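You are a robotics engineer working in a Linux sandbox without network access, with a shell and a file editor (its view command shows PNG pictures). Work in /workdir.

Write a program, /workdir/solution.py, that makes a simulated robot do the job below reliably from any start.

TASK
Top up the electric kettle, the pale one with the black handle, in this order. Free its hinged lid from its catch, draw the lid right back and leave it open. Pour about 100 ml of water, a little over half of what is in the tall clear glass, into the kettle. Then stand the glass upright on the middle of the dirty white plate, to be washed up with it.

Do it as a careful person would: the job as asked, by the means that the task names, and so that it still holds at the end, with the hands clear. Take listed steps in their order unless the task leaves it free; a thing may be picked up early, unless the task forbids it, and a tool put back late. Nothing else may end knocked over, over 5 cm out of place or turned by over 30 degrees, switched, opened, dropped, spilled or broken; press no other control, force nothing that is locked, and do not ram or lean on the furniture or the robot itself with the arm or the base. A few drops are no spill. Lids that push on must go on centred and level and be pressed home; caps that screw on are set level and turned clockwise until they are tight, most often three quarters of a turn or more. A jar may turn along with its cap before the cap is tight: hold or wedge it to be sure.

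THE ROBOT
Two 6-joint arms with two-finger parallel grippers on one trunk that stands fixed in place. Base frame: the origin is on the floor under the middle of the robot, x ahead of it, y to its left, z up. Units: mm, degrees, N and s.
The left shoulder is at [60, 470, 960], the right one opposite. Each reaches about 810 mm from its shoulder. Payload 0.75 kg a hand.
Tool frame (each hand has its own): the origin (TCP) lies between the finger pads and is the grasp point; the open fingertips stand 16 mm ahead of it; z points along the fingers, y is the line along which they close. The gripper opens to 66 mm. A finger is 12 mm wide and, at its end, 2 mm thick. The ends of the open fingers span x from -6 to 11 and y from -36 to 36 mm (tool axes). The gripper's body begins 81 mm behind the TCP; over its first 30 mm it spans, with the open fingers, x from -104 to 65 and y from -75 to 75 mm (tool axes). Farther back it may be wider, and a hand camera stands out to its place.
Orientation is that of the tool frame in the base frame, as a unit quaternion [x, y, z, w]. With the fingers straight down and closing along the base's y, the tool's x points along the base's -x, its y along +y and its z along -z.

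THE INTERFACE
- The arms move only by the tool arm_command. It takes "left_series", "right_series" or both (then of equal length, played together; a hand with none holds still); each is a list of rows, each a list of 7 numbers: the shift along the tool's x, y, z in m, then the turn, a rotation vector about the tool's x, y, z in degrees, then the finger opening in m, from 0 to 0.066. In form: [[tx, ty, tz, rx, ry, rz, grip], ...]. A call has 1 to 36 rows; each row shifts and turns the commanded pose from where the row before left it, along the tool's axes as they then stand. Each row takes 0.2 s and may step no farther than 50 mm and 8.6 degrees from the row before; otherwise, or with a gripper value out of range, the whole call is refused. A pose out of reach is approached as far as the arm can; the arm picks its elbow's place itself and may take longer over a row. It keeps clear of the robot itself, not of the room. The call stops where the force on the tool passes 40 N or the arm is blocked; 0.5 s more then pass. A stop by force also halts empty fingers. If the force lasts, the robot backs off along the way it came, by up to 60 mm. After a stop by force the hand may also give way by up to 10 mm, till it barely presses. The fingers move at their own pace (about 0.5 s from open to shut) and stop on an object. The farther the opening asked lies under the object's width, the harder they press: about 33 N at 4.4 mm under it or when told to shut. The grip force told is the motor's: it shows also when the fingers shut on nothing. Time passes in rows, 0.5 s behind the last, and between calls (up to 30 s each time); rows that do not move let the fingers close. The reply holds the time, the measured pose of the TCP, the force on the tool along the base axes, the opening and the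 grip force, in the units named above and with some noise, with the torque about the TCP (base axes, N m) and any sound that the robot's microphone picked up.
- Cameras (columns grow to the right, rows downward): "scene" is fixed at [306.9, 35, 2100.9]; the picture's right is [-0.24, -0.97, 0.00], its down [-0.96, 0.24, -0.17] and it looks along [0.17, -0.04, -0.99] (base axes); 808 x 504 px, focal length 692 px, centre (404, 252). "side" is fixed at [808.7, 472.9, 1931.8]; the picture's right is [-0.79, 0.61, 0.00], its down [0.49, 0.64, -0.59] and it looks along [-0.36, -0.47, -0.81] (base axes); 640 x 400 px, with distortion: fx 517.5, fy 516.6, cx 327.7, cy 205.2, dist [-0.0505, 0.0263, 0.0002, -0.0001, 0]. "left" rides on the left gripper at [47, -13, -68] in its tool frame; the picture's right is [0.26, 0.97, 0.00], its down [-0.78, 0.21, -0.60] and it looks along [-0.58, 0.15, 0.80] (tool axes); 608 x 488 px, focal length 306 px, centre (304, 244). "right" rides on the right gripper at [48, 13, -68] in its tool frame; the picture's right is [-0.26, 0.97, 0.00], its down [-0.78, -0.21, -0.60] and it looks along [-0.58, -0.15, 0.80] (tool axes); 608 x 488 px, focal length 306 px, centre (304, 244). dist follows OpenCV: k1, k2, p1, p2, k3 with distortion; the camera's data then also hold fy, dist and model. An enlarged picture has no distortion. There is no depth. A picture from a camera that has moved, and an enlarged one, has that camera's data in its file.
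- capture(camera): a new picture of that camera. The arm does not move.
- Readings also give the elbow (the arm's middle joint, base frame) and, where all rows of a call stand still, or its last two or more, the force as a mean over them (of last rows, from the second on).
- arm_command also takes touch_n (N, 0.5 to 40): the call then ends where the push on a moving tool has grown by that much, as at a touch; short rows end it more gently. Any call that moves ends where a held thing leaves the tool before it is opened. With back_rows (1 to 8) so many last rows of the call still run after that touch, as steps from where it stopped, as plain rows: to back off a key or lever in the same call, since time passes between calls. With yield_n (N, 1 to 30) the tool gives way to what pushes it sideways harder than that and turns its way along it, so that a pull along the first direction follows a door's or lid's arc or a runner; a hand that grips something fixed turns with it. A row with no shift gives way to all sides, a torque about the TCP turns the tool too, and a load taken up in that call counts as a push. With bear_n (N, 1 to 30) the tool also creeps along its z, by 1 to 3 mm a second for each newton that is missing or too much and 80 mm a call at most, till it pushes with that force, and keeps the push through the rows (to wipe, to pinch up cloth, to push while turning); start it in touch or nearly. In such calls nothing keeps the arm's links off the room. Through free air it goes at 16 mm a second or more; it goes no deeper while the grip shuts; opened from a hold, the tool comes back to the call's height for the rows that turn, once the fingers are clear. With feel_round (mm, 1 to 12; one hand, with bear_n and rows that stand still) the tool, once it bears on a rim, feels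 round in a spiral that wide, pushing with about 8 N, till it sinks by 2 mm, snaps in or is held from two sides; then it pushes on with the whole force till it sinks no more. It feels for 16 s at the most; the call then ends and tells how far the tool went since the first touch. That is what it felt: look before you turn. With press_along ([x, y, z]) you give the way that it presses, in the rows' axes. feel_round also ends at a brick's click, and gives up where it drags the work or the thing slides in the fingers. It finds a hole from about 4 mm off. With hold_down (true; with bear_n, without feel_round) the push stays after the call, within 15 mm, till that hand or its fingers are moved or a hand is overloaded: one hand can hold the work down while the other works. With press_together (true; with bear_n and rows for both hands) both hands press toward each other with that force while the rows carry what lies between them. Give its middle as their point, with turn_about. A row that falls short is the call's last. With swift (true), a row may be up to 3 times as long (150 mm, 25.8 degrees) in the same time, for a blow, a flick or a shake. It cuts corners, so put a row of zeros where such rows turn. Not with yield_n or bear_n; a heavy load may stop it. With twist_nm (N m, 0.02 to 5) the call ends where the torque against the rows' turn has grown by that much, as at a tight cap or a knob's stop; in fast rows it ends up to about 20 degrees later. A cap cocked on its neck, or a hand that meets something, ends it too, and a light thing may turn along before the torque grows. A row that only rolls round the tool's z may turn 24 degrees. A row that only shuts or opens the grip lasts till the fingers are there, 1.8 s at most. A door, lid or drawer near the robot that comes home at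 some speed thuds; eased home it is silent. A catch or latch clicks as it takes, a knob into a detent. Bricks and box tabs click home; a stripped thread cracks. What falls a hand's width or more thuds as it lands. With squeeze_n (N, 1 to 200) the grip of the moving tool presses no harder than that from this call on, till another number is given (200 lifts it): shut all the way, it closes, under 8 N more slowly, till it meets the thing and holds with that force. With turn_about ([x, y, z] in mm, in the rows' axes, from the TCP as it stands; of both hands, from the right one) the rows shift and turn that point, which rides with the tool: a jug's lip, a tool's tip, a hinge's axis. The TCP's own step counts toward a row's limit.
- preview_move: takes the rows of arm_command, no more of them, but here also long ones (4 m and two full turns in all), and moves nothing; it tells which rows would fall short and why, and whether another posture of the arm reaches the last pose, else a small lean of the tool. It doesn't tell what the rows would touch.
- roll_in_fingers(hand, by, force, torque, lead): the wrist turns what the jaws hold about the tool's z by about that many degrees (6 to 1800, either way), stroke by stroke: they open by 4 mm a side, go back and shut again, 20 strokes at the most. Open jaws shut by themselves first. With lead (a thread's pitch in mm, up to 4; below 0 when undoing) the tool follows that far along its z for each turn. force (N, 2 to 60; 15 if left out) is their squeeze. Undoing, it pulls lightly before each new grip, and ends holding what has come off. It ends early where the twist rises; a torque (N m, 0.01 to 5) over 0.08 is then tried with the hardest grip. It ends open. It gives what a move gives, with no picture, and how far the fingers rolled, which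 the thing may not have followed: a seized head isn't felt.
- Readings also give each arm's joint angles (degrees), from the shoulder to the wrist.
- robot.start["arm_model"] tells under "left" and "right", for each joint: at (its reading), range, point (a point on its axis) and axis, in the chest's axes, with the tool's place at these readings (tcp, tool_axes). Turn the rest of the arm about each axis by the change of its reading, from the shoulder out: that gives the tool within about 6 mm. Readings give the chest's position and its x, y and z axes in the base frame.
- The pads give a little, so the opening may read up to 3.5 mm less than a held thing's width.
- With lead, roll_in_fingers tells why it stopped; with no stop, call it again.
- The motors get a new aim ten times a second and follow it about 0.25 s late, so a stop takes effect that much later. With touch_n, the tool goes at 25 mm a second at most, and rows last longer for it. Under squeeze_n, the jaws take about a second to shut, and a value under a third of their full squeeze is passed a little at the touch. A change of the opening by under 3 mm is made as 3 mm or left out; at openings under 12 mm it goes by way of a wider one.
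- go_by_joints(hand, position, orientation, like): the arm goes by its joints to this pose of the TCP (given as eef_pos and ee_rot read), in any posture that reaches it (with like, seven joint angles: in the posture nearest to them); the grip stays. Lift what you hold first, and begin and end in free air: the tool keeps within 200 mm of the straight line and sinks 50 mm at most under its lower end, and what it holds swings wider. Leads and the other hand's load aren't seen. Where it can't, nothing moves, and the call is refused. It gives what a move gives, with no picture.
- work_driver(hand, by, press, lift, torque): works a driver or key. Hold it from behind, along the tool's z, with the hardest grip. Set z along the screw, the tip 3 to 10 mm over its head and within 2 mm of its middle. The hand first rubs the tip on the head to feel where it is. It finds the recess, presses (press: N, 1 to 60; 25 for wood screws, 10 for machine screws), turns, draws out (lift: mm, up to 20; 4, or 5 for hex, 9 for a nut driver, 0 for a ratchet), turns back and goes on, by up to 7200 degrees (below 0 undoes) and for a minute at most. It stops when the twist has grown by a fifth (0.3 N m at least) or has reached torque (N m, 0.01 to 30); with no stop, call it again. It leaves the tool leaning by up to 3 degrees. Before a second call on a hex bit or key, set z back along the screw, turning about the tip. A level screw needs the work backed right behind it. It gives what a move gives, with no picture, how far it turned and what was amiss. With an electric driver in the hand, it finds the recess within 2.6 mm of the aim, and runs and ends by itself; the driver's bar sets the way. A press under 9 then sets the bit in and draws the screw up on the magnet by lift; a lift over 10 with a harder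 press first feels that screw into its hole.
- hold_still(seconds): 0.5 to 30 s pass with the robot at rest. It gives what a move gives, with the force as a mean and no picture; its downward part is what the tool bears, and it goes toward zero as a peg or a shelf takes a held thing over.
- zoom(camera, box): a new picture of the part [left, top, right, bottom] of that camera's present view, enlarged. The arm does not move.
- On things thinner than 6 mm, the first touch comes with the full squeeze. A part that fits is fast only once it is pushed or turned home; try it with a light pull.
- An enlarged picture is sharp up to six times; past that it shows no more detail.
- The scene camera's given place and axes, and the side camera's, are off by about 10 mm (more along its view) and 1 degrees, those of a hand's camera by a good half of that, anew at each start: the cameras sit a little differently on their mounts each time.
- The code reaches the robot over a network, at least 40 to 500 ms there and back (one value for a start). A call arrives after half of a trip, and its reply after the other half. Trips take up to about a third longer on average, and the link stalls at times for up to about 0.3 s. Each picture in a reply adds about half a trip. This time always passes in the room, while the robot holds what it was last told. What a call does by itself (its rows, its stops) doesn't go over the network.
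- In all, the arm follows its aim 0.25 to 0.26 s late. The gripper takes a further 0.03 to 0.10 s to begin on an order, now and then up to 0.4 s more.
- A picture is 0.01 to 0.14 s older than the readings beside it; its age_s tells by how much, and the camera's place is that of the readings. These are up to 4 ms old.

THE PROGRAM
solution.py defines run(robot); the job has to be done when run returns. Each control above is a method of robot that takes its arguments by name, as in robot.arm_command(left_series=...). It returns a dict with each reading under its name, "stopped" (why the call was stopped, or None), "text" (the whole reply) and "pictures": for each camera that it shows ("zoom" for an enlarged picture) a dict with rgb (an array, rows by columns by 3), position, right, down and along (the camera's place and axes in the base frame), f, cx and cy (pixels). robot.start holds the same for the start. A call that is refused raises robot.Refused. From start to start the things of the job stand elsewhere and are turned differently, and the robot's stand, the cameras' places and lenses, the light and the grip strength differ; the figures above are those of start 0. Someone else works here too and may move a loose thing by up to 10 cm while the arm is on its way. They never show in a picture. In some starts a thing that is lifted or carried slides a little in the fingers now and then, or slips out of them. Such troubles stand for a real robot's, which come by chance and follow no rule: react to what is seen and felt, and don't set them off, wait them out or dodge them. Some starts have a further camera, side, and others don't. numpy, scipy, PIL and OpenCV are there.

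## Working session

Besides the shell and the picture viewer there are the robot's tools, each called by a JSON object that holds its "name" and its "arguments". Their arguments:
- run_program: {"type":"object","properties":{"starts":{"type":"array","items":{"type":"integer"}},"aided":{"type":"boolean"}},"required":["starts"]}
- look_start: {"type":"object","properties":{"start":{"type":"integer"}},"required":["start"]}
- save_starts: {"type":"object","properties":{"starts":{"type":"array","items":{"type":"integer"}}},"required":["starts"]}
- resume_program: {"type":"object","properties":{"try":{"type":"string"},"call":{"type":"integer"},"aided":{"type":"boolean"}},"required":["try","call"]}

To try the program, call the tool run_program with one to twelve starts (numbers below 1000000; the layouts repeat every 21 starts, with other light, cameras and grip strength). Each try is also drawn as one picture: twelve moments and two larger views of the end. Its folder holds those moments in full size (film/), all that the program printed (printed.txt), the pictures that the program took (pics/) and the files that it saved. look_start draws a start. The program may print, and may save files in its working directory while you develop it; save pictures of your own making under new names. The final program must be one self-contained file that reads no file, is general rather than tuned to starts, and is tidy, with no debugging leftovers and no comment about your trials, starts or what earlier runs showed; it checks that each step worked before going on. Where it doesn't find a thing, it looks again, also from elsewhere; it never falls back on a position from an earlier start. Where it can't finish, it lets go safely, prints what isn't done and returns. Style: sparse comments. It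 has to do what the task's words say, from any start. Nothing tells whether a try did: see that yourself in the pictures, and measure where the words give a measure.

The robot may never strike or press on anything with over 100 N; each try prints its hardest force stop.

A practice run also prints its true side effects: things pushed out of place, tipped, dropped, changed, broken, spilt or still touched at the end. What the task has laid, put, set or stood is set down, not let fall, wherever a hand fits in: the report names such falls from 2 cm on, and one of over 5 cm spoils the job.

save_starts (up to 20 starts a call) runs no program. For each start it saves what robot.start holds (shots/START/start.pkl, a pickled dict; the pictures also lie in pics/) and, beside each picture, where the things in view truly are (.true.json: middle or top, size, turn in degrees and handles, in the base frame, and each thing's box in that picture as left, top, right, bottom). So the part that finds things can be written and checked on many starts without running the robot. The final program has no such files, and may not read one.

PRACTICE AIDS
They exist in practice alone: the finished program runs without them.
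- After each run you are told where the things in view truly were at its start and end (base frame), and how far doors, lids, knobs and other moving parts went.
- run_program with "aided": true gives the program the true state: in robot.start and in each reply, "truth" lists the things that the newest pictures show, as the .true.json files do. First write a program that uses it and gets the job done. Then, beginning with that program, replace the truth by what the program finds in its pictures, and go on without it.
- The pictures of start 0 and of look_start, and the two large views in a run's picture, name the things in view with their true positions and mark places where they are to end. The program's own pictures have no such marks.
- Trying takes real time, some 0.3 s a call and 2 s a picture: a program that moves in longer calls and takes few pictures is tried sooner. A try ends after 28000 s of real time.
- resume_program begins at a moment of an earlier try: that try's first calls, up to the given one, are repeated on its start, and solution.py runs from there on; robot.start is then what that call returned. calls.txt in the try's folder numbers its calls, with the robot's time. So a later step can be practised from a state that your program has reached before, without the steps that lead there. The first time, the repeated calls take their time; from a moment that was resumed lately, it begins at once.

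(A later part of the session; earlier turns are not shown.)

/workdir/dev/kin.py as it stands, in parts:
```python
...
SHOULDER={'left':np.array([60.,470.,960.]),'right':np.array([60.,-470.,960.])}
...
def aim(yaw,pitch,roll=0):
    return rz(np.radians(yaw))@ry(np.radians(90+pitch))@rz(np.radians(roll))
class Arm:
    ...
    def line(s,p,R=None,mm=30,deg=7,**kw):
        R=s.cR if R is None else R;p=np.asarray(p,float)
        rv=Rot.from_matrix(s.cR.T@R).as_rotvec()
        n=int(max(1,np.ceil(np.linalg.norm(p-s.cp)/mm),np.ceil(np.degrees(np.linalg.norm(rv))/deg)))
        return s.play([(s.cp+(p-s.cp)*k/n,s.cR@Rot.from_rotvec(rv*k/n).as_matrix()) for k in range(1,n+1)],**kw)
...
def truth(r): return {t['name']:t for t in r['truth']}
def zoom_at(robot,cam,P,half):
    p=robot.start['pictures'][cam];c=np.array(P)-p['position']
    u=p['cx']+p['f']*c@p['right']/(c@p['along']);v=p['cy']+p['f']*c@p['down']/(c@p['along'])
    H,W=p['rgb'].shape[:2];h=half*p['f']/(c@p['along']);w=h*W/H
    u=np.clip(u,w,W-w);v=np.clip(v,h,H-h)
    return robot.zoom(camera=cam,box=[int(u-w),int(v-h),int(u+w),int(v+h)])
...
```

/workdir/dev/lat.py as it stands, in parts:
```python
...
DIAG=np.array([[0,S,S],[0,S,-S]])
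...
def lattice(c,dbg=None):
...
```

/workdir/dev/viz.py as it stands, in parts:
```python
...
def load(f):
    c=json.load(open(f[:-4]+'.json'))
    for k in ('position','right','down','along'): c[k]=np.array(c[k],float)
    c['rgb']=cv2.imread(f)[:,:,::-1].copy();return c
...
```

View /workdir/pics/z.png

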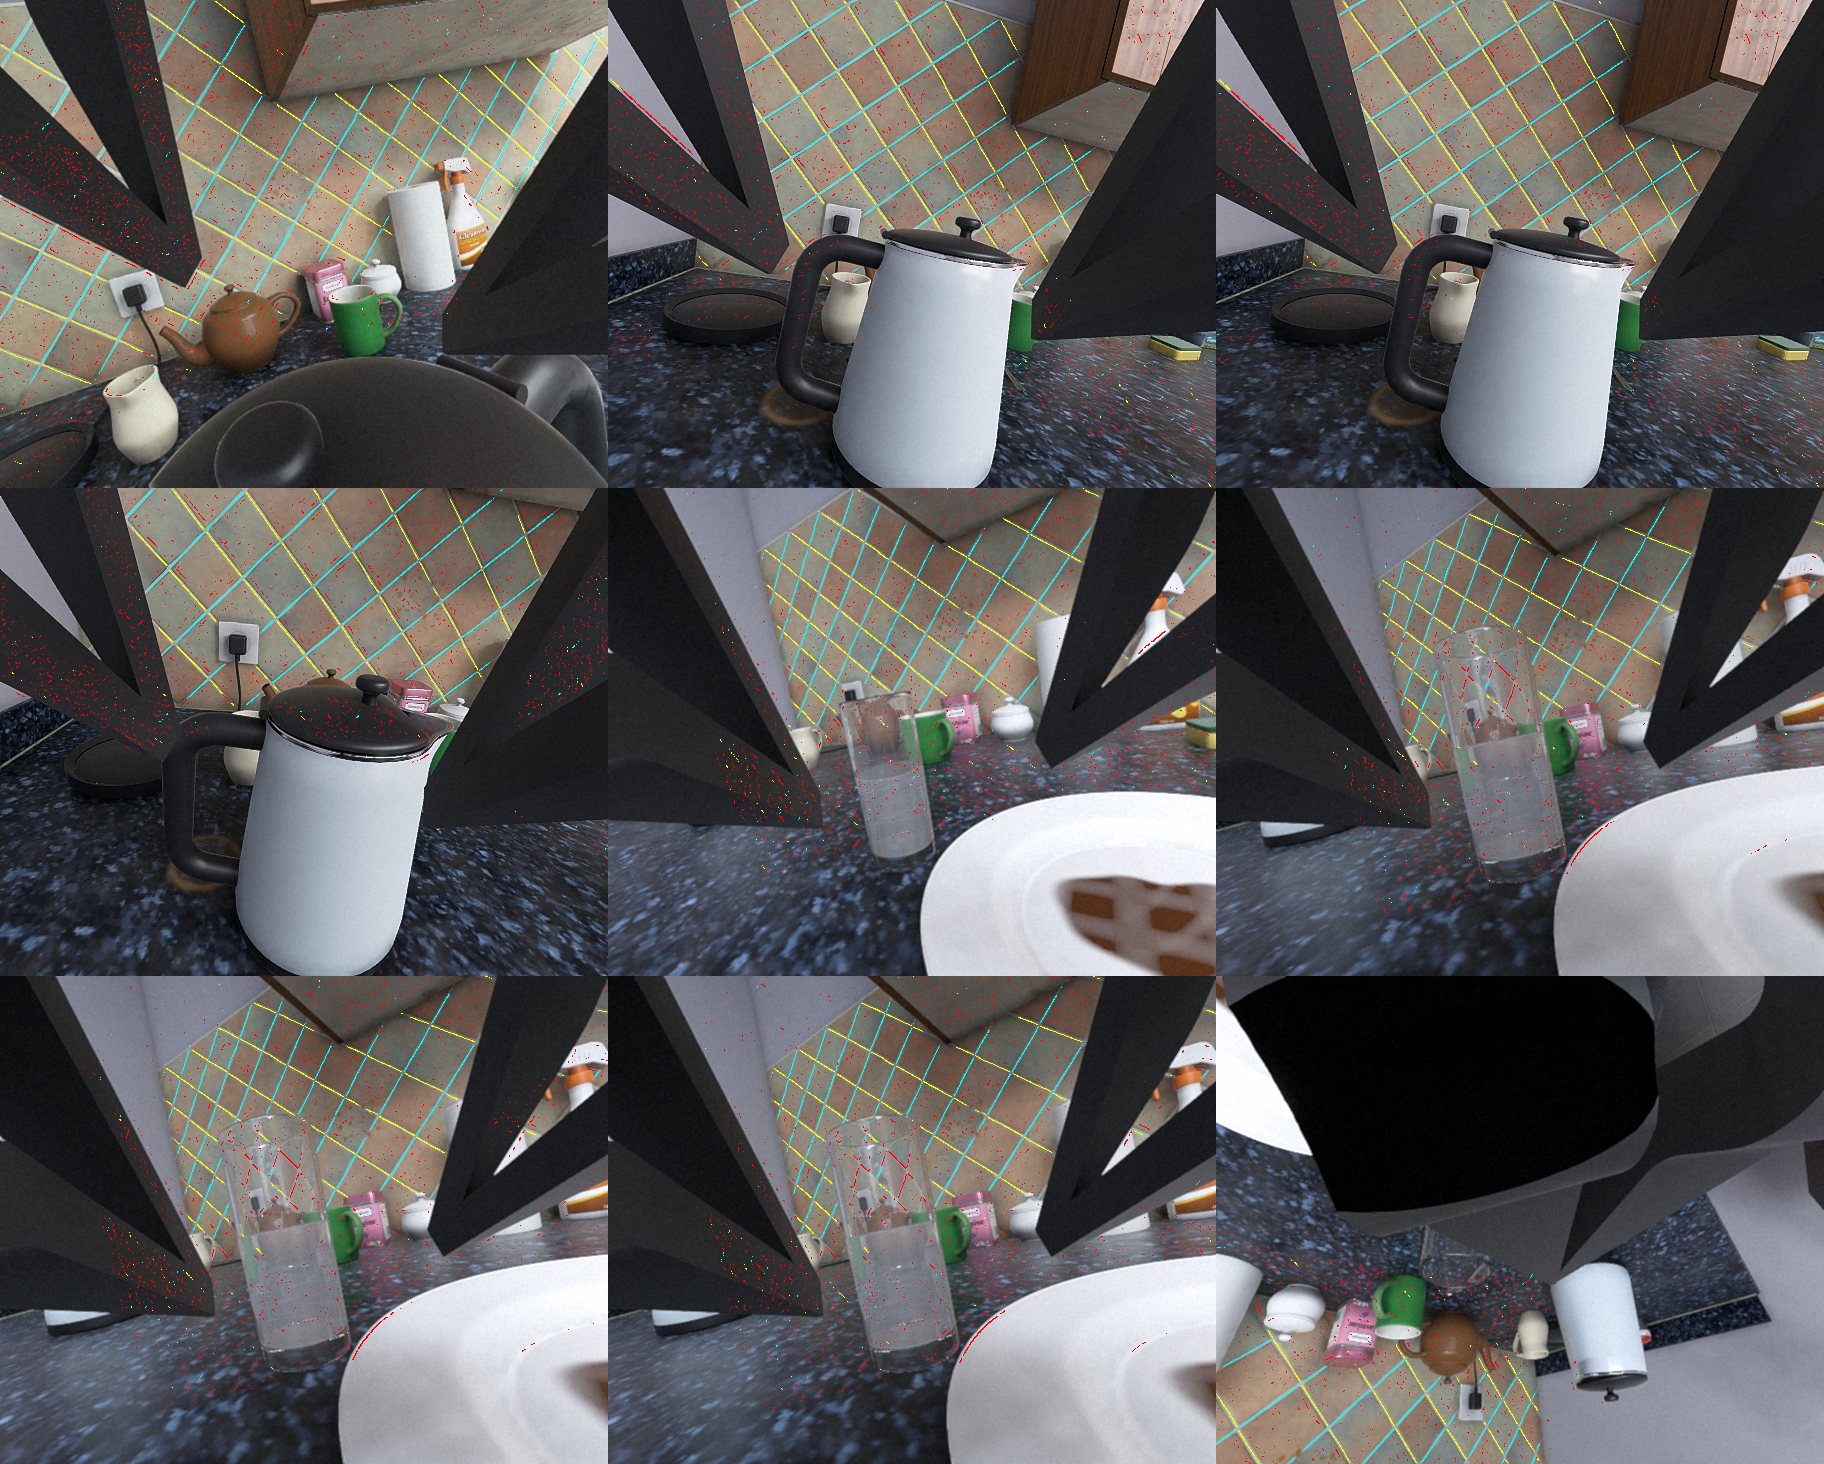

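```bash
cd /workdir/dev; cat > lat2.py <<'E'
from lat import *
import glob,sys
for f in sorted(glob.glob(sys.argv[1]+'/pics/*[lr][ei][fg]*.png')):
    if '000_' in f: continue
    c=load(f);o=lattice(c)
    if o is None: continue
    p=c['position']
    # wall origin seen from this picture
    a=(p@DIAG[1]+o['ph'][0]*100)%100;b=(p@DIAG[0]+o['ph'][1]*100)%100
    out=[]
    for s in (.97,.985,1,1.015,1.03):
        c2=dict(c);c2['f']=c['f']*s;q=lattice(c2);out.append((round(float(q['rms']),3),sum(q['n'][:2])))
    print(f[8:],'X %.1f a %.1f b %.1f'%(p[0]+100*o['k'],a,b),out)
E
python3 lat2.py '../runs/00[567]*'
```

```text
005_start0/pics/007_right.png X 1202.3 a 57.3 b 46.9 [(0.367, 2494), (0.343, 2500), (0.336, 2504), (0.355, 2514), (0.387, 2513)]
005_start0/pics/009_right.png X 1203.2 a 55.8 b 46.5 [(0.358, 2318), (0.335, 2334), (0.326, 2330), (0.342, 2315), (0.381, 2298)]
005_start0/pics/012_right.png X 1204.1 a 56.8 b 46.3 [(0.341, 1746), (0.311, 1755), (0.317, 1771), (0.341, 1770), (0.377, 1751)]
005_start0/pics/029_right.png X 1203.0 a 57.7 b 47.2 [(0.361, 1310), (0.325, 1311), (0.324, 1317), (0.351, 1310), (0.38, 1205)]
005_start0/pics/033_left.png X 1184.3 a 55.7 b 54.0 [(0.31, 3428), (0.311, 3428), (0.312, 3422), (0.315, 3415), (0.326, 3418)]
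005_start0/pics/035_left.png X 1184.8 a 57.0 b 52.8 [(0.333, 3404), (0.323, 3393), (0.319, 3388), (0.317, 3388), (0.318, 3392)]
005_start0/pics/039_left.png X 1185.5 a 58.1 b 53.4 [(0.313, 3466), (0.308, 3463), (0.303, 3455), (0.307, 3460), (0.311, 3460)]
006_start0/pics/003_left.png X 1186.1 a 59.6 b 52.3 [(0.349, 3775), (0.338, 3783), (0.326, 3778), (0.319, 3781), (0.317, 3781)]
006_start0/pics/006_left.png X 1186.9 a 60.7 b 52.6 [(0.324, 3023), (0.312, 3025), (0.306, 3032), (0.302, 3041), (0.299, 3040)]
006_start0/pics/010_left.png X 1187.4 a 60.8 b 52.0 [(0.332, 1890), (0.331, 1897), (0.329, 1903), (0.327, 1907), (0.328, 1914)]
006_start0/pics/027_left.png X 1186.2 a 56.2 b 55.0 [(0.315, 1982), (0.317, 1985), (0.321, 1986), (0.328, 1988), (0.336, 1989)]
006_start0/pics/034_left.png X 1185.8 a 57.3 b 53.4 [(0.292, 4228), (0.292, 4233), (0.298, 4243), (0.306, 4248), (0.319, 4253)]
007_start12/pics/005_left.png X 1086.0 a 58.5 b 58.0 [(0.272, 3207), (0.275, 3211), (0.279, 3216), (0.284, 3222), (0.288, 3223)]
007_start12/pics/007_left.png X 1086.4 a 58.9 b 57.7 [(0.266, 3214), (0.27, 3218), (0.273, 3216), (0.276, 3216), (0.281, 3217)]
007_start12/pics/012_left.png X 1087.0 a 52.1 b 60.9 [(0.275, 3089), (0.263, 3089), (0.27, 3092), (0.29, 3091), (0.323, 3087)]
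007_start12/pics/020_right.png X 1101.4 a 48.3 b 35.0 [(0.347, 3129), (0.33, 3148), (0.321, 3160), (0.327, 3159), (0.359, 3169)]
007_start12/pics/024_right.png X 1101.3 a 51.0 b 35.0 [(0.335, 2478), (0.333, 2500), (0.328, 2494), (0.344, 2502), (0.377, 2522)]
007_start12/pics/026_right.png X 1101.8 a 51.4 b 34.5 [(0.347, 2505), (0.331, 2511), (0.331, 2517), (0.346, 2524), (0.368, 2514)]
007_start12/pics/028_right.png X 1101.8 a 51.4 b 34.6 [(0.338, 2482), (0.33, 2495), (0.329, 2493), (0.348, 2496), (0.378, 2493)]
007_start12/pics/043_right.png X 1095.1 a 44.5 b 55.7 [(0.311, 1467), (0.296, 1463), (0.311, 1492), (0.321, 1499), (0.342, 1494)]
```

```bash
cd /workdir/dev; cat > e4.py <<'E'
import pickle
def run(robot):
    L=Arm(robot,'left');Rr=Arm(robot,'right');T=truth(robot.start);lid=T['kettle lid']
    k=np.array(lid['centre']);g=np.array(T['tall glass']['centre']);pl=np.array(T['dinner plate']['centre'])
    D={'truth':T,'start':robot.start['pictures']['scene']}
    def shot(n,A):
        A.line(A.cp);r=robot.capture(camera=A.hand);D[n]=dict(r['pictures'][A.hand],p=A.p,R=A.R,q=A.q,opening=A.opening,hand=A.hand)
    D['zk']=zoom_at(robot,'scene',k-[0,0,30],150)['pictures']['zoom'];D['zg']=zoom_at(robot,'scene',g+[20,20,50],170)['pictures']['zoom']
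    def a(y): return np.array([np.cos(np.radians(y)),np.sin(np.radians(y)),0])
    def az(h,p): d=p-SHOULDER[h];return np.degrees(np.arctan2(d[1],d[0]))
    L.line([330,400,1270],aim(-14,25),mm=45);shot('cl',L)
    if int(k[0])%3==0: L.grip=40;L.line(L.cp);shot('cl2',L);L.grip=66
    y=az('left',k)
    L.line(k-a(y)*130+[0,0,70],aim(y,50));shot('k1',L)
    L.line(k-a(y)*60+[0,0,60],aim(y,38));shot('k2',L)
    L.line([330,400,1270],aim(-14,25),mm=45)
    Rr.line([330,-400,1270],aim(14,25),mm=45);shot('cr',Rr)
    if int(k[0])%3==0: Rr.grip=40;Rr.line(Rr.cp);shot('cr2',Rr);Rr.grip=66
    y=az('right',g)
    Rr.line(g-a(y)*150+[0,0,80],aim(y,40));shot('g0',Rr)
    Rr.line(g-a(y)*110+[0,0,25],aim(y,30));shot('g1',Rr)
    Rr.line(g-a(y)*62+[0,0,12],aim(y,30));shot('g2',Rr)
    pickle.dump(D,open('data.pkl','wb'))
E
cat kin.py e4.py > ../solution.py
```

```text
(no output)
```

{"name": "run_program", "arguments": {"starts": [1,2,3,4,5,6,7,8,9,10,11,13], "aided": true}}

```text
start 1: the program ran to its end; ended at 24 s after 24 calls; force stops 0; side effects: none; picture: runs/008_start1/film.png
truly, at the start (base frame, mm): kettle lid middle [589.0, 206.0, 1109.0], turned to -0.0 degrees (shut 0.0, open 82.0); tall glass middle [591.0, -119.0, 985.0], turned 101.0 degrees; electric kettle middle [580.0, 179.0, 1008.0], turned -106.0 degrees; plate top [530.0, -370.0, 916.0], turned -90.0 degrees; dinner plate middle [530.0, -370.0, 922.0], turned -90.0 degrees; kettle switch middle [481.0, 182.0, 932.0], turned to -0.0 degrees (shut 0.0, open 14.0); dial middle [670.0, 570.0, 958.0], turned to 0.0 degrees (shut 0.0, open 355.0); dish brush middle [660.0, -555.0, 930.0], turned -82.0 degrees; kitchen timer middle [670.0, 570.0, 927.0], turned -65.0 degrees
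truly, at the end (base frame, mm): kettle lid middle [589.0, 206.0, 1109.0], turned to -0.0 degrees (shut 0.0, open 82.0); tall glass middle [591.0, -119.0, 985.0], turned 101.0 degrees; electric kettle middle [580.0, 179.0, 1008.0], turned -106.0 degrees; plate top [530.0, -370.0, 916.0], turned -90.0 degrees; dinner plate middle [530.0, -370.0, 922.0], turned -90.0 degrees; teaspoon middle [780.0, 30.0, 917.0], turned 5.0 degrees; kettle switch middle [481.0, 182.0, 932.0], turned to -0.0 degrees (shut 0.0, open 14.0); mug middle [870.0, -60.0, 957.0], turned -115.0 degrees; cutlery drawer middle [589.0, -468.0, 774.0], slid to 0.0 (shut 0.0, open 420.0); dish brush middle [660.0, -555.0, 930.0], turned -82.0 degrees
truly, parts that move: kettle lid turns from 0 (shut) to 82 (open) degrees: -0 at the start, -0 to -0 on the way, -0 at the end; kettle switch turns from 0 (shut) to 14 (open) degrees: -0 at the start, -0 to -0 on the way, -0 at the end; dial turns from 0 (shut) to 355 (open) degrees: 0 at the start, 0 to 0 on the way, 0 at the end; cutlery drawer slides from 0 (shut) to 420 (open) mm: 0 at the start, 0 to 0 on the way, 0 at the end

start 2: the program ran to its end; ended at 25 s after 24 calls; force stops 0; side effects: none; picture: runs/008_start2/film.png
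truly, at the start (base frame, mm): kettle lid middle [524.0, 277.0, 1109.0], turned to -0.0 degrees (shut 0.0, open 82.0); tall glass middle [577.0, -19.0, 985.0], turned 53.0 degrees; electric kettle middle [501.0, 260.0, 1008.0], turned -141.0 degrees; plate top [530.0, -270.0, 916.0], turned -90.0 degrees; kettle switch middle [422.0, 321.0, 932.0], turned to -0.0 degrees (shut 0.0, open 14.0); dinner plate middle [530.0, -270.0, 922.0], turned -90.0 degrees; dish brush middle [660.0, -455.0, 930.0], turned -82.0 degrees
truly, at the end (base frame, mm): kettle lid middle [524.0, 277.0, 1109.0], turned to -0.0 degrees (shut 0.0, open 82.0); tall glass middle [577.0, -19.0, 985.0], turned 53.0 degrees; electric kettle middle [501.0, 260.0, 1008.0], turned -141.0 degrees; plate top [530.0, -270.0, 916.0], turned -90.0 degrees; dinner plate middle [530.0, -270.0, 922.0], turned -90.0 degrees; teaspoon middle [780.0, 130.0, 917.0], turned 5.0 degrees; mug middle [870.0, 40.0, 957.0], turned -115.0 degrees; kettle switch middle [422.0, 321.0, 932.0], turned to -0.0 degrees (shut 0.0, open 14.0); cutlery drawer middle [589.0, -369.0, 774.0], slid to 0.0 (shut 0.0, open 420.0); dish brush middle [660.0, -455.0, 930.0], turned -82.0 degrees
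truly, parts that move: kettle lid turns from 0 (shut) to 82 (open) degrees: -0 at the start, -0 to -0 on the way, -0 at the end; kettle switch turns from 0 (shut) to 14 (open) degrees: -0 at the start, -0 to -0 on the way, -0 at the end; cutlery drawer slides from 0 (shut) to 420 (open) mm: 0 at the start, 0 to 0 on the way, 0 at the end

start 3: the program ran to its end; ended at 26 s after 30 calls; force stops 0; side effects: none; picture: runs/008_start3/film.png
truly, at the start (base frame, mm): kettle lid middle [585.0, 238.0, 1109.0], turned to -0.0 degrees (shut 0.0, open 82.0); tall glass middle [559.0, 33.0, 985.0], turned 123.0 degrees; electric kettle middle [609.0, 223.0, 1008.0], turned -30.0 degrees; plate top [580.0, -220.0, 916.0], turned -90.0 degrees; dinner plate middle [580.0, -220.0, 922.0], turned -90.0 degrees
truly, at the end (base frame, mm): kettle lid middle [585.0, 238.0, 1109.0], turned to -0.0 degrees (shut 0.0, open 82.0); tall glass middle [559.0, 33.0, 985.0], turned 123.0 degrees; electric kettle middle [609.0, 223.0, 1008.0], turned -30.0 degrees; plate top [580.0, -220.0, 916.0], turned -90.0 degrees; kettle switch middle [582.0, 128.0, 932.0], turned to -0.0 degrees (shut 0.0, open 14.0); dinner plate middle [580.0, -220.0, 922.0], turned -90.0 degrees; teaspoon middle [830.0, 180.0, 917.0], turned 5.0 degrees; mug middle [920.0, 90.0, 957.0], turned -115.0 degrees
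truly, parts that move: kettle lid turns from 0 (shut) to 82 (open) degrees: -0 at the start, -0 to -0 on the way, -0 at the end; kettle switch turns from 0 (shut) to 14 (open) degrees: -0 at the start, -0 to -0 on the way, -0 at the end

start 4: the program ran to its end; ended at 27 s after 30 calls; force stops 0; side effects: none; picture: runs/008_start4/film.png
truly, at the start (base frame, mm): kettle lid middle [411.0, 102.0, 1109.0], turned to -0.0 degrees (shut 0.0, open 82.0); tall glass middle [438.0, -144.0, 985.0], turned 158.0 degrees; electric kettle middle [428.0, 79.0, 1008.0], turned -53.0 degrees; plate top [430.0, -370.0, 916.0], turned -90.0 degrees; dinner plate middle [430.0, -370.0, 922.0], turned -90.0 degrees; dial middle [570.0, 570.0, 958.0], turned to 0.0 degrees (shut 0.0, open 355.0); dish brush middle [560.0, -555.0, 930.0], turned -82.0 degrees; kitchen timer middle [570.0, 570.0, 927.0], turned -65.0 degrees; fork middle [625.0, -555.0, 921.0], turned -87.0 degrees; cutlery drawer middle [489.0, -468.0, 774.0], slid to 0.0 (shut 0.0, open 420.0)
truly, at the end (base frame, mm): kettle lid middle [411.0, 102.0, 1109.0], turned to -0.0 degrees (shut 0.0, open 82.0); tall glass middle [438.0, -144.0, 985.0], turned 158.0 degrees; electric kettle middle [428.0, 79.0, 1008.0], turned -53.0 degrees; plate top [430.0, -370.0, 916.0], turned -90.0 degrees; dinner plate middle [430.0, -370.0, 922.0], turned -90.0 degrees; kettle switch middle [364.0, 2.0, 932.0], turned to -0.0 degrees (shut 0.0, open 14.0); cutlery drawer middle [489.0, -468.0, 774.0], slid to 0.0 (shut 0.0, open 420.0); teaspoon middle [680.0, 30.0, 917.0], turned 5.0 degrees; mug middle [770.0, -60.0, 957.0], turned -115.0 degrees; dial middle [570.0, 570.0, 958.0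], turned to 0.0 degrees (shut 0.0, open 355.0); dish brush middle [560.0, -555.0, 930.0], turned -82.0 degrees; kitchen timer middle [570.0, 570.0, 927.0], turned -65.0 degrees
truly, parts that move: kettle lid turns from 0 (shut) to 82 (open) degrees: -0 at the start, -0 to -0 on the way, -0 at the end; dial turns from 0 (shut) to 355 (open) degrees: 0 at the start, 0 to 0 on the way, 0 at the end; cutlery drawer slides from 0 (shut) to 420 (open) mm: 0 at the start, 0 to 0 on the way, 0 at the end; kettle switch turns from 0 (shut) to 14 (open) degrees: -0 at the start, -0 to -0 on the way, -0 at the end

start 5: the program ran to its end; ended at 27 s after 24 calls; force stops 0; side effects: none; picture: runs/008_start5/film.png
truly, at the start (base frame, mm): kettle lid middle [505.0, 238.0, 1109.0], turned to -0.0 degrees (shut 0.0, open 82.0); tall glass middle [623.0, -15.0, 985.0], turned -67.0 degrees; electric kettle middle [533.0, 241.0, 1008.0], turned 8.0 degrees; plate top [530.0, -270.0, 916.0], turned -90.0 degrees; dinner plate middle [530.0, -270.0, 922.0], turned -90.0 degrees; dish brush middle [660.0, -455.0, 930.0], turned -82.0 degrees
truly, at the end (base frame, mm): kettle lid middle [505.0, 238.0, 1109.0], turned to -0.0 degrees (shut 0.0, open 82.0); tall glass middle [623.0, -15.0, 985.0], turned -67.0 degrees; electric kettle middle [533.0, 241.0, 1008.0], turned 8.0 degrees; plate top [530.0, -270.0, 916.0], turned -90.0 degrees; kettle switch middle [570.0, 149.0, 932.0], turned to -0.0 degrees (shut 0.0, open 14.0); dinner plate middle [530.0, -270.0, 922.0], turned -90.0 degrees; teaspoon middle [780.0, 130.0, 917.0], turned 5.0 degrees; mug middle [870.0, 40.0, 957.0], turned -115.0 degrees; dish brush middle [660.0,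 -455.0, 930.0], turned -82.0 degrees
truly, parts that move: kettle lid turns from 0 (shut) to 82 (open) degrees: -0 at the start, -0 to -0 on the way, -0 at the end; kettle switch turns from 0 (shut) to 14 (open) degrees: -0 at the start, -0 to -0 on the way, -0 at the end

start 6: the program ran to its end; ended at 30 s after 24 calls; force stops 0; side effects: none; picture: runs/008_start6/film.png
truly, at the start (base frame, mm): kettle lid middle [569.0, 190.0, 1109.0], turned to -0.0 degrees (shut 0.0, open 82.0); tall glass middle [557.0, -41.0, 985.0], turned 82.0 degrees; electric kettle middle [563.0, 218.0, 1008.0], turned 102.0 degrees; plate top [530.0, -270.0, 916.0], turned -90.0 degrees; dinner plate middle [530.0, -270.0, 922.0], turned -90.0 degrees; dish brush middle [660.0, -455.0, 930.0], turned -82.0 degrees
truly, at the end (base frame, mm): kettle lid middle [569.0, 190.0, 1109.0], turned to -0.0 degrees (shut 0.0, open 82.0); tall glass middle [557.0, -41.0, 985.0], turned 82.0 degrees; electric kettle middle [563.0, 218.0, 1008.0], turned 102.0 degrees; plate top [530.0, -270.0, 916.0], turned -90.0 degrees; dinner plate middle [530.0, -270.0, 922.0], turned -90.0 degrees; teaspoon middle [780.0, 130.0, 917.0], turned 5.0 degrees; kettle switch middle [653.0, 261.0, 932.0], turned to -0.0 degrees (shut 0.0, open 14.0); mug middle [870.0, 40.0, 957.0], turned -115.0 degrees; dish brush middle [660.0, -455.0, 930.0], turned -82.0 degrees; fork middle [725.0, -455.0, 921.0], turned -87.0 degrees
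truly, parts that move: kettle lid turns from 0 (shut) to 82 (open) degrees: -0 at the start, -0 to -0 on the way, -0 at the end; kettle switch turns from 0 (shut) to 14 (open) degrees: -0 at the start, -0 to -0 on the way, -0 at the end

start 7: the program ran to its end; ended at 23 s after 24 calls; force stops 0; side effects: none; picture: runs/008_start7/film.png
truly, at the start (base frame, mm): kettle lid middle [367.0, 38.0, 1109.0], turned to -0.0 degrees (shut 0.0, open 82.0); tall glass middle [519.0, -167.0, 985.0], turned 144.0 degrees; electric kettle middle [390.0, 54.0, 1008.0], turned 37.0 degrees; plate top [430.0, -370.0, 916.0], turned -90.0 degrees; dinner plate middle [430.0, -370.0, 922.0], turned -90.0 degrees; dial middle [570.0, 570.0, 958.0], turned to 0.0 degrees (shut 0.0, open 355.0); dish brush middle [560.0, -555.0, 930.0], turned -82.0 degrees; kitchen timer middle [570.0, 570.0, 927.0], turned -65.0 degrees; fork middle [625.0, -555.0, 921.0], turned -87.0 degrees; cutlery drawer middle [489.0, -468.0, 774.0], slid to 0.0 (shut 0.0, open 420.0)
truly, at the end (base frame, mm): kettle lid middle [367.0, 38.0, 1109.0], turned to -0.0 degrees (shut 0.0, open 82.0); tall glass middle [519.0, -167.0, 985.0], turned 144.0 degrees; electric kettle middle [390.0, 54.0, 1008.0], turned 37.0 degrees; plate top [430.0, -370.0, 916.0], turned -90.0 degrees; dinner plate middle [430.0, -370.0, 922.0], turned -90.0 degrees; kettle switch middle [468.0, -8.0, 932.0], turned to -0.0 degrees (shut 0.0, open 14.0); cutlery drawer middle [489.0, -468.0, 774.0], slid to 0.0 (shut 0.0, open 420.0); teaspoon middle [680.0, 30.0, 917.0], turned 5.0 degrees; mug middle [770.0, -60.0, 957.0], turned -115.0 degrees; dish brush middle [560.0, -555.0, 930.0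], turned -82.0 degrees; fork middle [625.0, -555.0, 921.0], turned -87.0 degrees; dial middle [570.0, 570.0, 958.0], turned to 0.0 degrees (shut 0.0, open 355.0); kitchen timer middle [570.0, 570.0, 927.0], turned -65.0 degrees
truly, parts that move: kettle lid turns from 0 (shut) to 82 (open) degrees: -0 at the start, -0 to -0 on the way, -0 at the end; dial turns from 0 (shut) to 355 (open) degrees: 0 at the start, 0 to 0 on the way, 0 at the end; cutlery drawer slides from 0 (shut) to 420 (open) mm: 0 at the start, 0 to 0 on the way, 0 at the end; kettle switch turns from 0 (shut) to 14 (open) degrees: -0 at the start, -0 to -0 on the way, -0 at the end

start 8: the program ran to its end; ended at 28 s after 24 calls; force stops 0; side effects: none; picture: runs/008_start8/film.png
truly, at the start (base frame, mm): kettle lid middle [403.0, 176.0, 1109.0], turned to -0.0 degrees (shut 0.0, open 82.0); tall glass middle [429.0, -13.0, 985.0], turned -7.0 degrees; electric kettle middle [431.0, 182.0, 1008.0], turned 14.0 degrees; plate top [430.0, -270.0, 916.0], turned -90.0 degrees; dinner plate middle [430.0, -270.0, 922.0], turned -90.0 degrees; dish brush middle [560.0, -455.0, 930.0], turned -82.0 degrees; dial middle [570.0, 670.0, 958.0], turned to 0.0 degrees (shut 0.0, open 355.0); kitchen timer middle [570.0, 670.0, 927.0], turned -65.0 degrees; fork middle [625.0, -455.0, 921.0], turned -87.0 degrees; cutlery drawer middle [489.0, -369.0, 774.0], slid to 0.0 (shut 0.0, open 420.0)
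truly, at the end (base frame, mm): kettle lid middle [403.0, 176.0, 1109.0], turned to -0.0 degrees (shut 0.0, open 82.0); tall glass middle [429.0, -13.0, 985.0], turned -7.0 degrees; electric kettle middle [431.0, 182.0, 1008.0], turned 14.0 degrees; plate top [430.0, -270.0, 916.0], turned -90.0 degrees; kettle switch middle [476.0, 94.0, 932.0], turned to -0.0 degrees (shut 0.0, open 14.0); dinner plate middle [430.0, -270.0, 922.0], turned -90.0 degrees; teaspoon middle [680.0, 130.0, 917.0], turned 5.0 degrees; cutlery drawer middle [489.0, -369.0, 774.0], slid to 0.0 (shut 0.0, open 420.0); mug middle [770.0, 40.0, 957.0], turned -115.0 degrees
truly, parts that move: kettle lid turns from 0 (shut) to 82 (open) degrees: -0 at the start, -0 to -0 on the way, -0 at the end; dial turns from 0 (shut) to 355 (open) degrees: 0 at the start, 0 to 0 on the way, 0 at the end; cutlery drawer slides from 0 (shut) to 420 (open) mm: 0 at the start, 0 to 0 on the way, 0 at the end; kettle switch turns from 0 (shut) to 14 (open) degrees: -0 at the start, -0 to -0 on the way, -0 at the end

start 9: the program ran to its end; ended at 29 s after 24 calls; force stops 0; side effects: none; picture: runs/008_start9/film.png
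truly, at the start (base frame, mm): kettle lid middle [604.0, 325.0, 1109.0], turned to -0.0 degrees (shut 0.0, open 82.0); tall glass middle [536.0, 29.0, 985.0], turned 172.0 degrees; electric kettle middle [606.0, 353.0, 1008.0], turned 86.0 degrees; plate top [480.0, -220.0, 916.0], turned -90.0 degrees; dinner plate middle [480.0, -220.0, 922.0], turned -90.0 degrees; dish brush middle [610.0, -405.0, 930.0], turned -82.0 degrees; fork middle [675.0, -405.0, 921.0], turned -87.0 degrees
truly, at the end (base frame, mm): kettle lid middle [604.0, 325.0, 1109.0], turned to -0.0 degrees (shut 0.0, open 82.0); tall glass middle [536.0, 29.0, 985.0], turned 172.0 degrees; electric kettle middle [606.0, 353.0, 1008.0], turned 86.0 degrees; plate top [480.0, -220.0, 916.0], turned -90.0 degrees; dinner plate middle [480.0, -220.0, 922.0], turned -90.0 degrees; teaspoon middle [730.0, 180.0, 917.0], turned 5.0 degrees; mug middle [820.0, 90.0, 957.0], turned -115.0 degrees; cutlery drawer middle [539.0, -319.0, 774.0], slid to 0.0 (shut 0.0, open 420.0); dish brush middle [610.0, -405.0, 930.0], turned -82.0 degrees; fork middle [675.0, -405.0, 921.0], turned -87.0 degrees; kettle switch middle [704.0, 371.0, 932.0], turned to -0.0 degrees (shut 0.0, open 14.0)
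truly, parts that move: kettle lid turns from 0 (shut) to 82 (open) degrees: -0 at the start, -0 to -0 on the way, -0 at the end; kettle switch turns from 0 (shut) to 14 (open) degrees: -0 at the start, -0 to -0 on the way, -0 at the end; dial turns from 0 (shut) to 355 (open) degrees: 0 at the start, 0 to 0 on the way, 0 at the end; cutlery drawer slides from 0 (shut) to 420 (open) mm: 0 at the start, 0 to 0 on the way, 0 at the end

start 10: the program ran to its end; ended at 31 s after 30 calls; force stops 0; side effects: none; picture: runs/008_start10/film.png
truly, at the start (base frame, mm): kettle lid middle [366.0, 103.0, 1109.0], turned to -0.0 degrees (shut 0.0, open 82.0); tall glass middle [409.0, -119.0, 985.0], turned -71.0 degrees; electric kettle middle [338.0, 103.0, 1008.0], turned -178.0 degrees; plate top [430.0, -370.0, 916.0], turned -90.0 degrees; dinner plate middle [430.0, -370.0, 922.0], turned -90.0 degrees; dial middle [570.0, 570.0, 958.0], turned to 0.0 degrees (shut 0.0, open 355.0); kettle switch middle [310.0, 199.0, 932.0], turned to -0.0 degrees (shut 0.0, open 14.0); dish brush middle [560.0, -555.0, 930.0], turned -82.0 degrees; kitchen timer middle [570.0, 570.0, 927.0], turned -65.0 degrees; fork middle [625.0, -555.0, 921.0], turned -87.0 degrees; cutlery drawer middle [489.0, -468.0, 774.0], slid to 0.0 (shut 0.0, open 420.0)
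truly, at the end (base frame, mm): kettle lid middle [366.0, 103.0, 1109.0], turned to -0.0 degrees (shut 0.0, open 82.0); tall glass middle [409.0, -119.0, 985.0], turned -71.0 degrees; electric kettle middle [338.0, 103.0, 1008.0], turned -178.0 degrees; plate top [430.0, -370.0, 916.0], turned -90.0 degrees; dinner plate middle [430.0, -370.0, 922.0], turned -90.0 degrees; kettle switch middle [310.0, 199.0, 932.0], turned to -0.0 degrees (shut 0.0, open 14.0); cutlery drawer middle [489.0, -468.0, 774.0], slid to 0.0 (shut 0.0, open 420.0); teaspoon middle [680.0, 30.0, 917.0], turned 5.0 degrees; dial middle [570.0, 570.0, 958.0], turned to 0.0 degrees (shut 0.0, open 355.0); mug middle [770.0, -60.0, 957.0], turned -115.0 degrees
truly, parts that move: kettle lid turns from 0 (shut) to 82 (open) degrees: -0 at the start, -0 to -0 on the way, -0 at the end; dial turns from 0 (shut) to 355 (open) degrees: 0 at the start, 0 to 0 on the way, 0 at the end; kettle switch turns from 0 (shut) to 14 (open) degrees: -0 at the start, -0 to -0 on the way, -0 at the end; cutlery drawer slides from 0 (shut) to 420 (open) mm: 0 at the start, 0 to 0 on the way, 0 at the end

start 11: the program ran to its end; ended at 31 s after 24 calls; force stops 0; side effects: none; picture: runs/008_start11/film.png
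truly, at the start (base frame, mm): kettle lid middle [563.0, 280.0, 1109.0], turned to -0.0 degrees (shut 0.0, open 82.0); tall glass middle [616.0, 0.0, 985.0], turned -135.0 degrees; electric kettle middle [589.0, 269.0, 1008.0], turned -22.0 degrees; plate top [580.0, -220.0, 916.0], turned -90.0 degrees; dinner plate middle [580.0, -220.0, 922.0], turned -90.0 degrees
truly, at the end (base frame, mm): kettle lid middle [563.0, 280.0, 1109.0], turned to -0.0 degrees (shut 0.0, open 82.0); tall glass middle [616.0, 0.0, 985.0], turned -135.0 degrees; electric kettle middle [589.0, 269.0, 1008.0], turned -22.0 degrees; plate top [580.0, -220.0, 916.0], turned -90.0 degrees; dinner plate middle [580.0, -220.0, 922.0], turned -90.0 degrees; kettle switch middle [576.0, 171.0, 932.0], turned to -0.0 degrees (shut 0.0, open 14.0); teaspoon middle [830.0, 180.0, 917.0], turned 5.0 degrees; mug middle [920.0, 90.0, 957.0], turned -115.0 degrees; dish brush middle [710.0, -405.0, 930.0], turned -82.0 degrees; fork middle [775.0, -405.0, 921.0], turned -87.0 degrees
truly, parts that move: kettle lid turns from 0 (shut) to 82 (open) degrees: -0 at the start, -0 to -0 on the way, -0 at the end; kettle switch turns from 0 (shut) to 14 (open) degrees: -0 at the start, -0 to -0 on the way, -0 at the end

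start 13: the program ran to its end; ended at 21 s after 24 calls; force stops 0; side effects: none; picture: runs/008_start13/film.png
truly, at the start (base frame, mm): kettle lid middle [557.0, 201.0, 1109.0], turned to -0.0 degrees (shut 0.0, open 82.0); tall glass middle [578.0, 3.0, 985.0], turned 148.0 degrees; electric kettle middle [531.0, 212.0, 1008.0], turned 159.0 degrees; plate top [530.0, -270.0, 916.0], turned -90.0 degrees; kettle switch middle [544.0, 310.0, 932.0], turned to -0.0 degrees (shut 0.0, open 14.0); dinner plate middle [530.0, -270.0, 922.0], turned -90.0 degrees; dish brush middle [660.0, -455.0, 930.0], turned -82.0 degrees
truly, at the end (base frame, mm): kettle lid middle [557.0, 201.0, 1109.0], turned to -0.0 degrees (shut 0.0, open 82.0); tall glass middle [578.0, 3.0, 985.0], turned 148.0 degrees; electric kettle middle [531.0, 212.0, 1008.0], turned 159.0 degrees; plate top [530.0, -270.0, 916.0], turned -90.0 degrees; dinner plate middle [530.0, -270.0, 922.0], turned -90.0 degrees; teaspoon middle [780.0, 130.0, 917.0], turned 5.0 degrees; kettle switch middle [544.0, 310.0, 932.0], turned to -0.0 degrees (shut 0.0, open 14.0); mug middle [870.0, 40.0, 957.0], turned -115.0 degrees
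truly, parts that move: kettle lid turns from 0 (shut) to 82 (open) degrees: -0 at the start, -0 to -0 on the way, -0 at the end; kettle switch turns from 0 (shut) to 14 (open) degrees: -0 at the start, -0 to -0 on the way, -0 at the end
```

```bash
ls /workdir/runs /workdir/runs/008*
```

```text
/workdir/runs:
002_start1
004_start0
005_start0
006_start0
007_start12
008_start1
008_start10
008_start11
008_start13
008_start2
008_start3
008_start4
008_start5
008_start6
008_start7
008_start8
008_start9

/workdir/runs/008_start1:
calls.txt
data.pkl
film
film.png
pics
printed.txt
solution.py

/workdir/runs/008_start10:
calls.txt
data.pkl
film
film.png
pics
printed.txt
solution.py

/workdir/runs/008_start11:
calls.txt
data.pkl
film
film.png
pics
printed.txt
solution.py

/workdir/runs/008_start13:
calls.txt
data.pkl
film
film.png
pics
printed.txt
solution.py

/workdir/runs/008_start2:
calls.txt
data.pkl
film
film.png
pics
printed.txt
solution.py

/workdir/runs/008_start3:
calls.txt
data.pkl
film
film.png
pics
printed.txt
solution.py

/workdir/runs/008_start4:
calls.txt
data.pkl
film
film.png
pics
printed.txt
solution.py

/workdir/runs/008_start5:
calls.txt
data.pkl
film
film.png
pics
printed.txt
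solution.py

/workdir/runs/008_start6:
calls.txt
data.pkl
film
film.png
pics
printed.txt
solution.py

/workdir/runs/008_start7:
calls.txt
data.pkl
film
film.png
pics
printed.txt
solution.py

/workdir/runs/008_start8:
calls.txt
data.pkl
film
film.png
pics
printed.txt
solution.py

/workdir/runs/008_start9:
calls.txt
data.pkl
film
film.png
pics
printed.txt
solution.py
```

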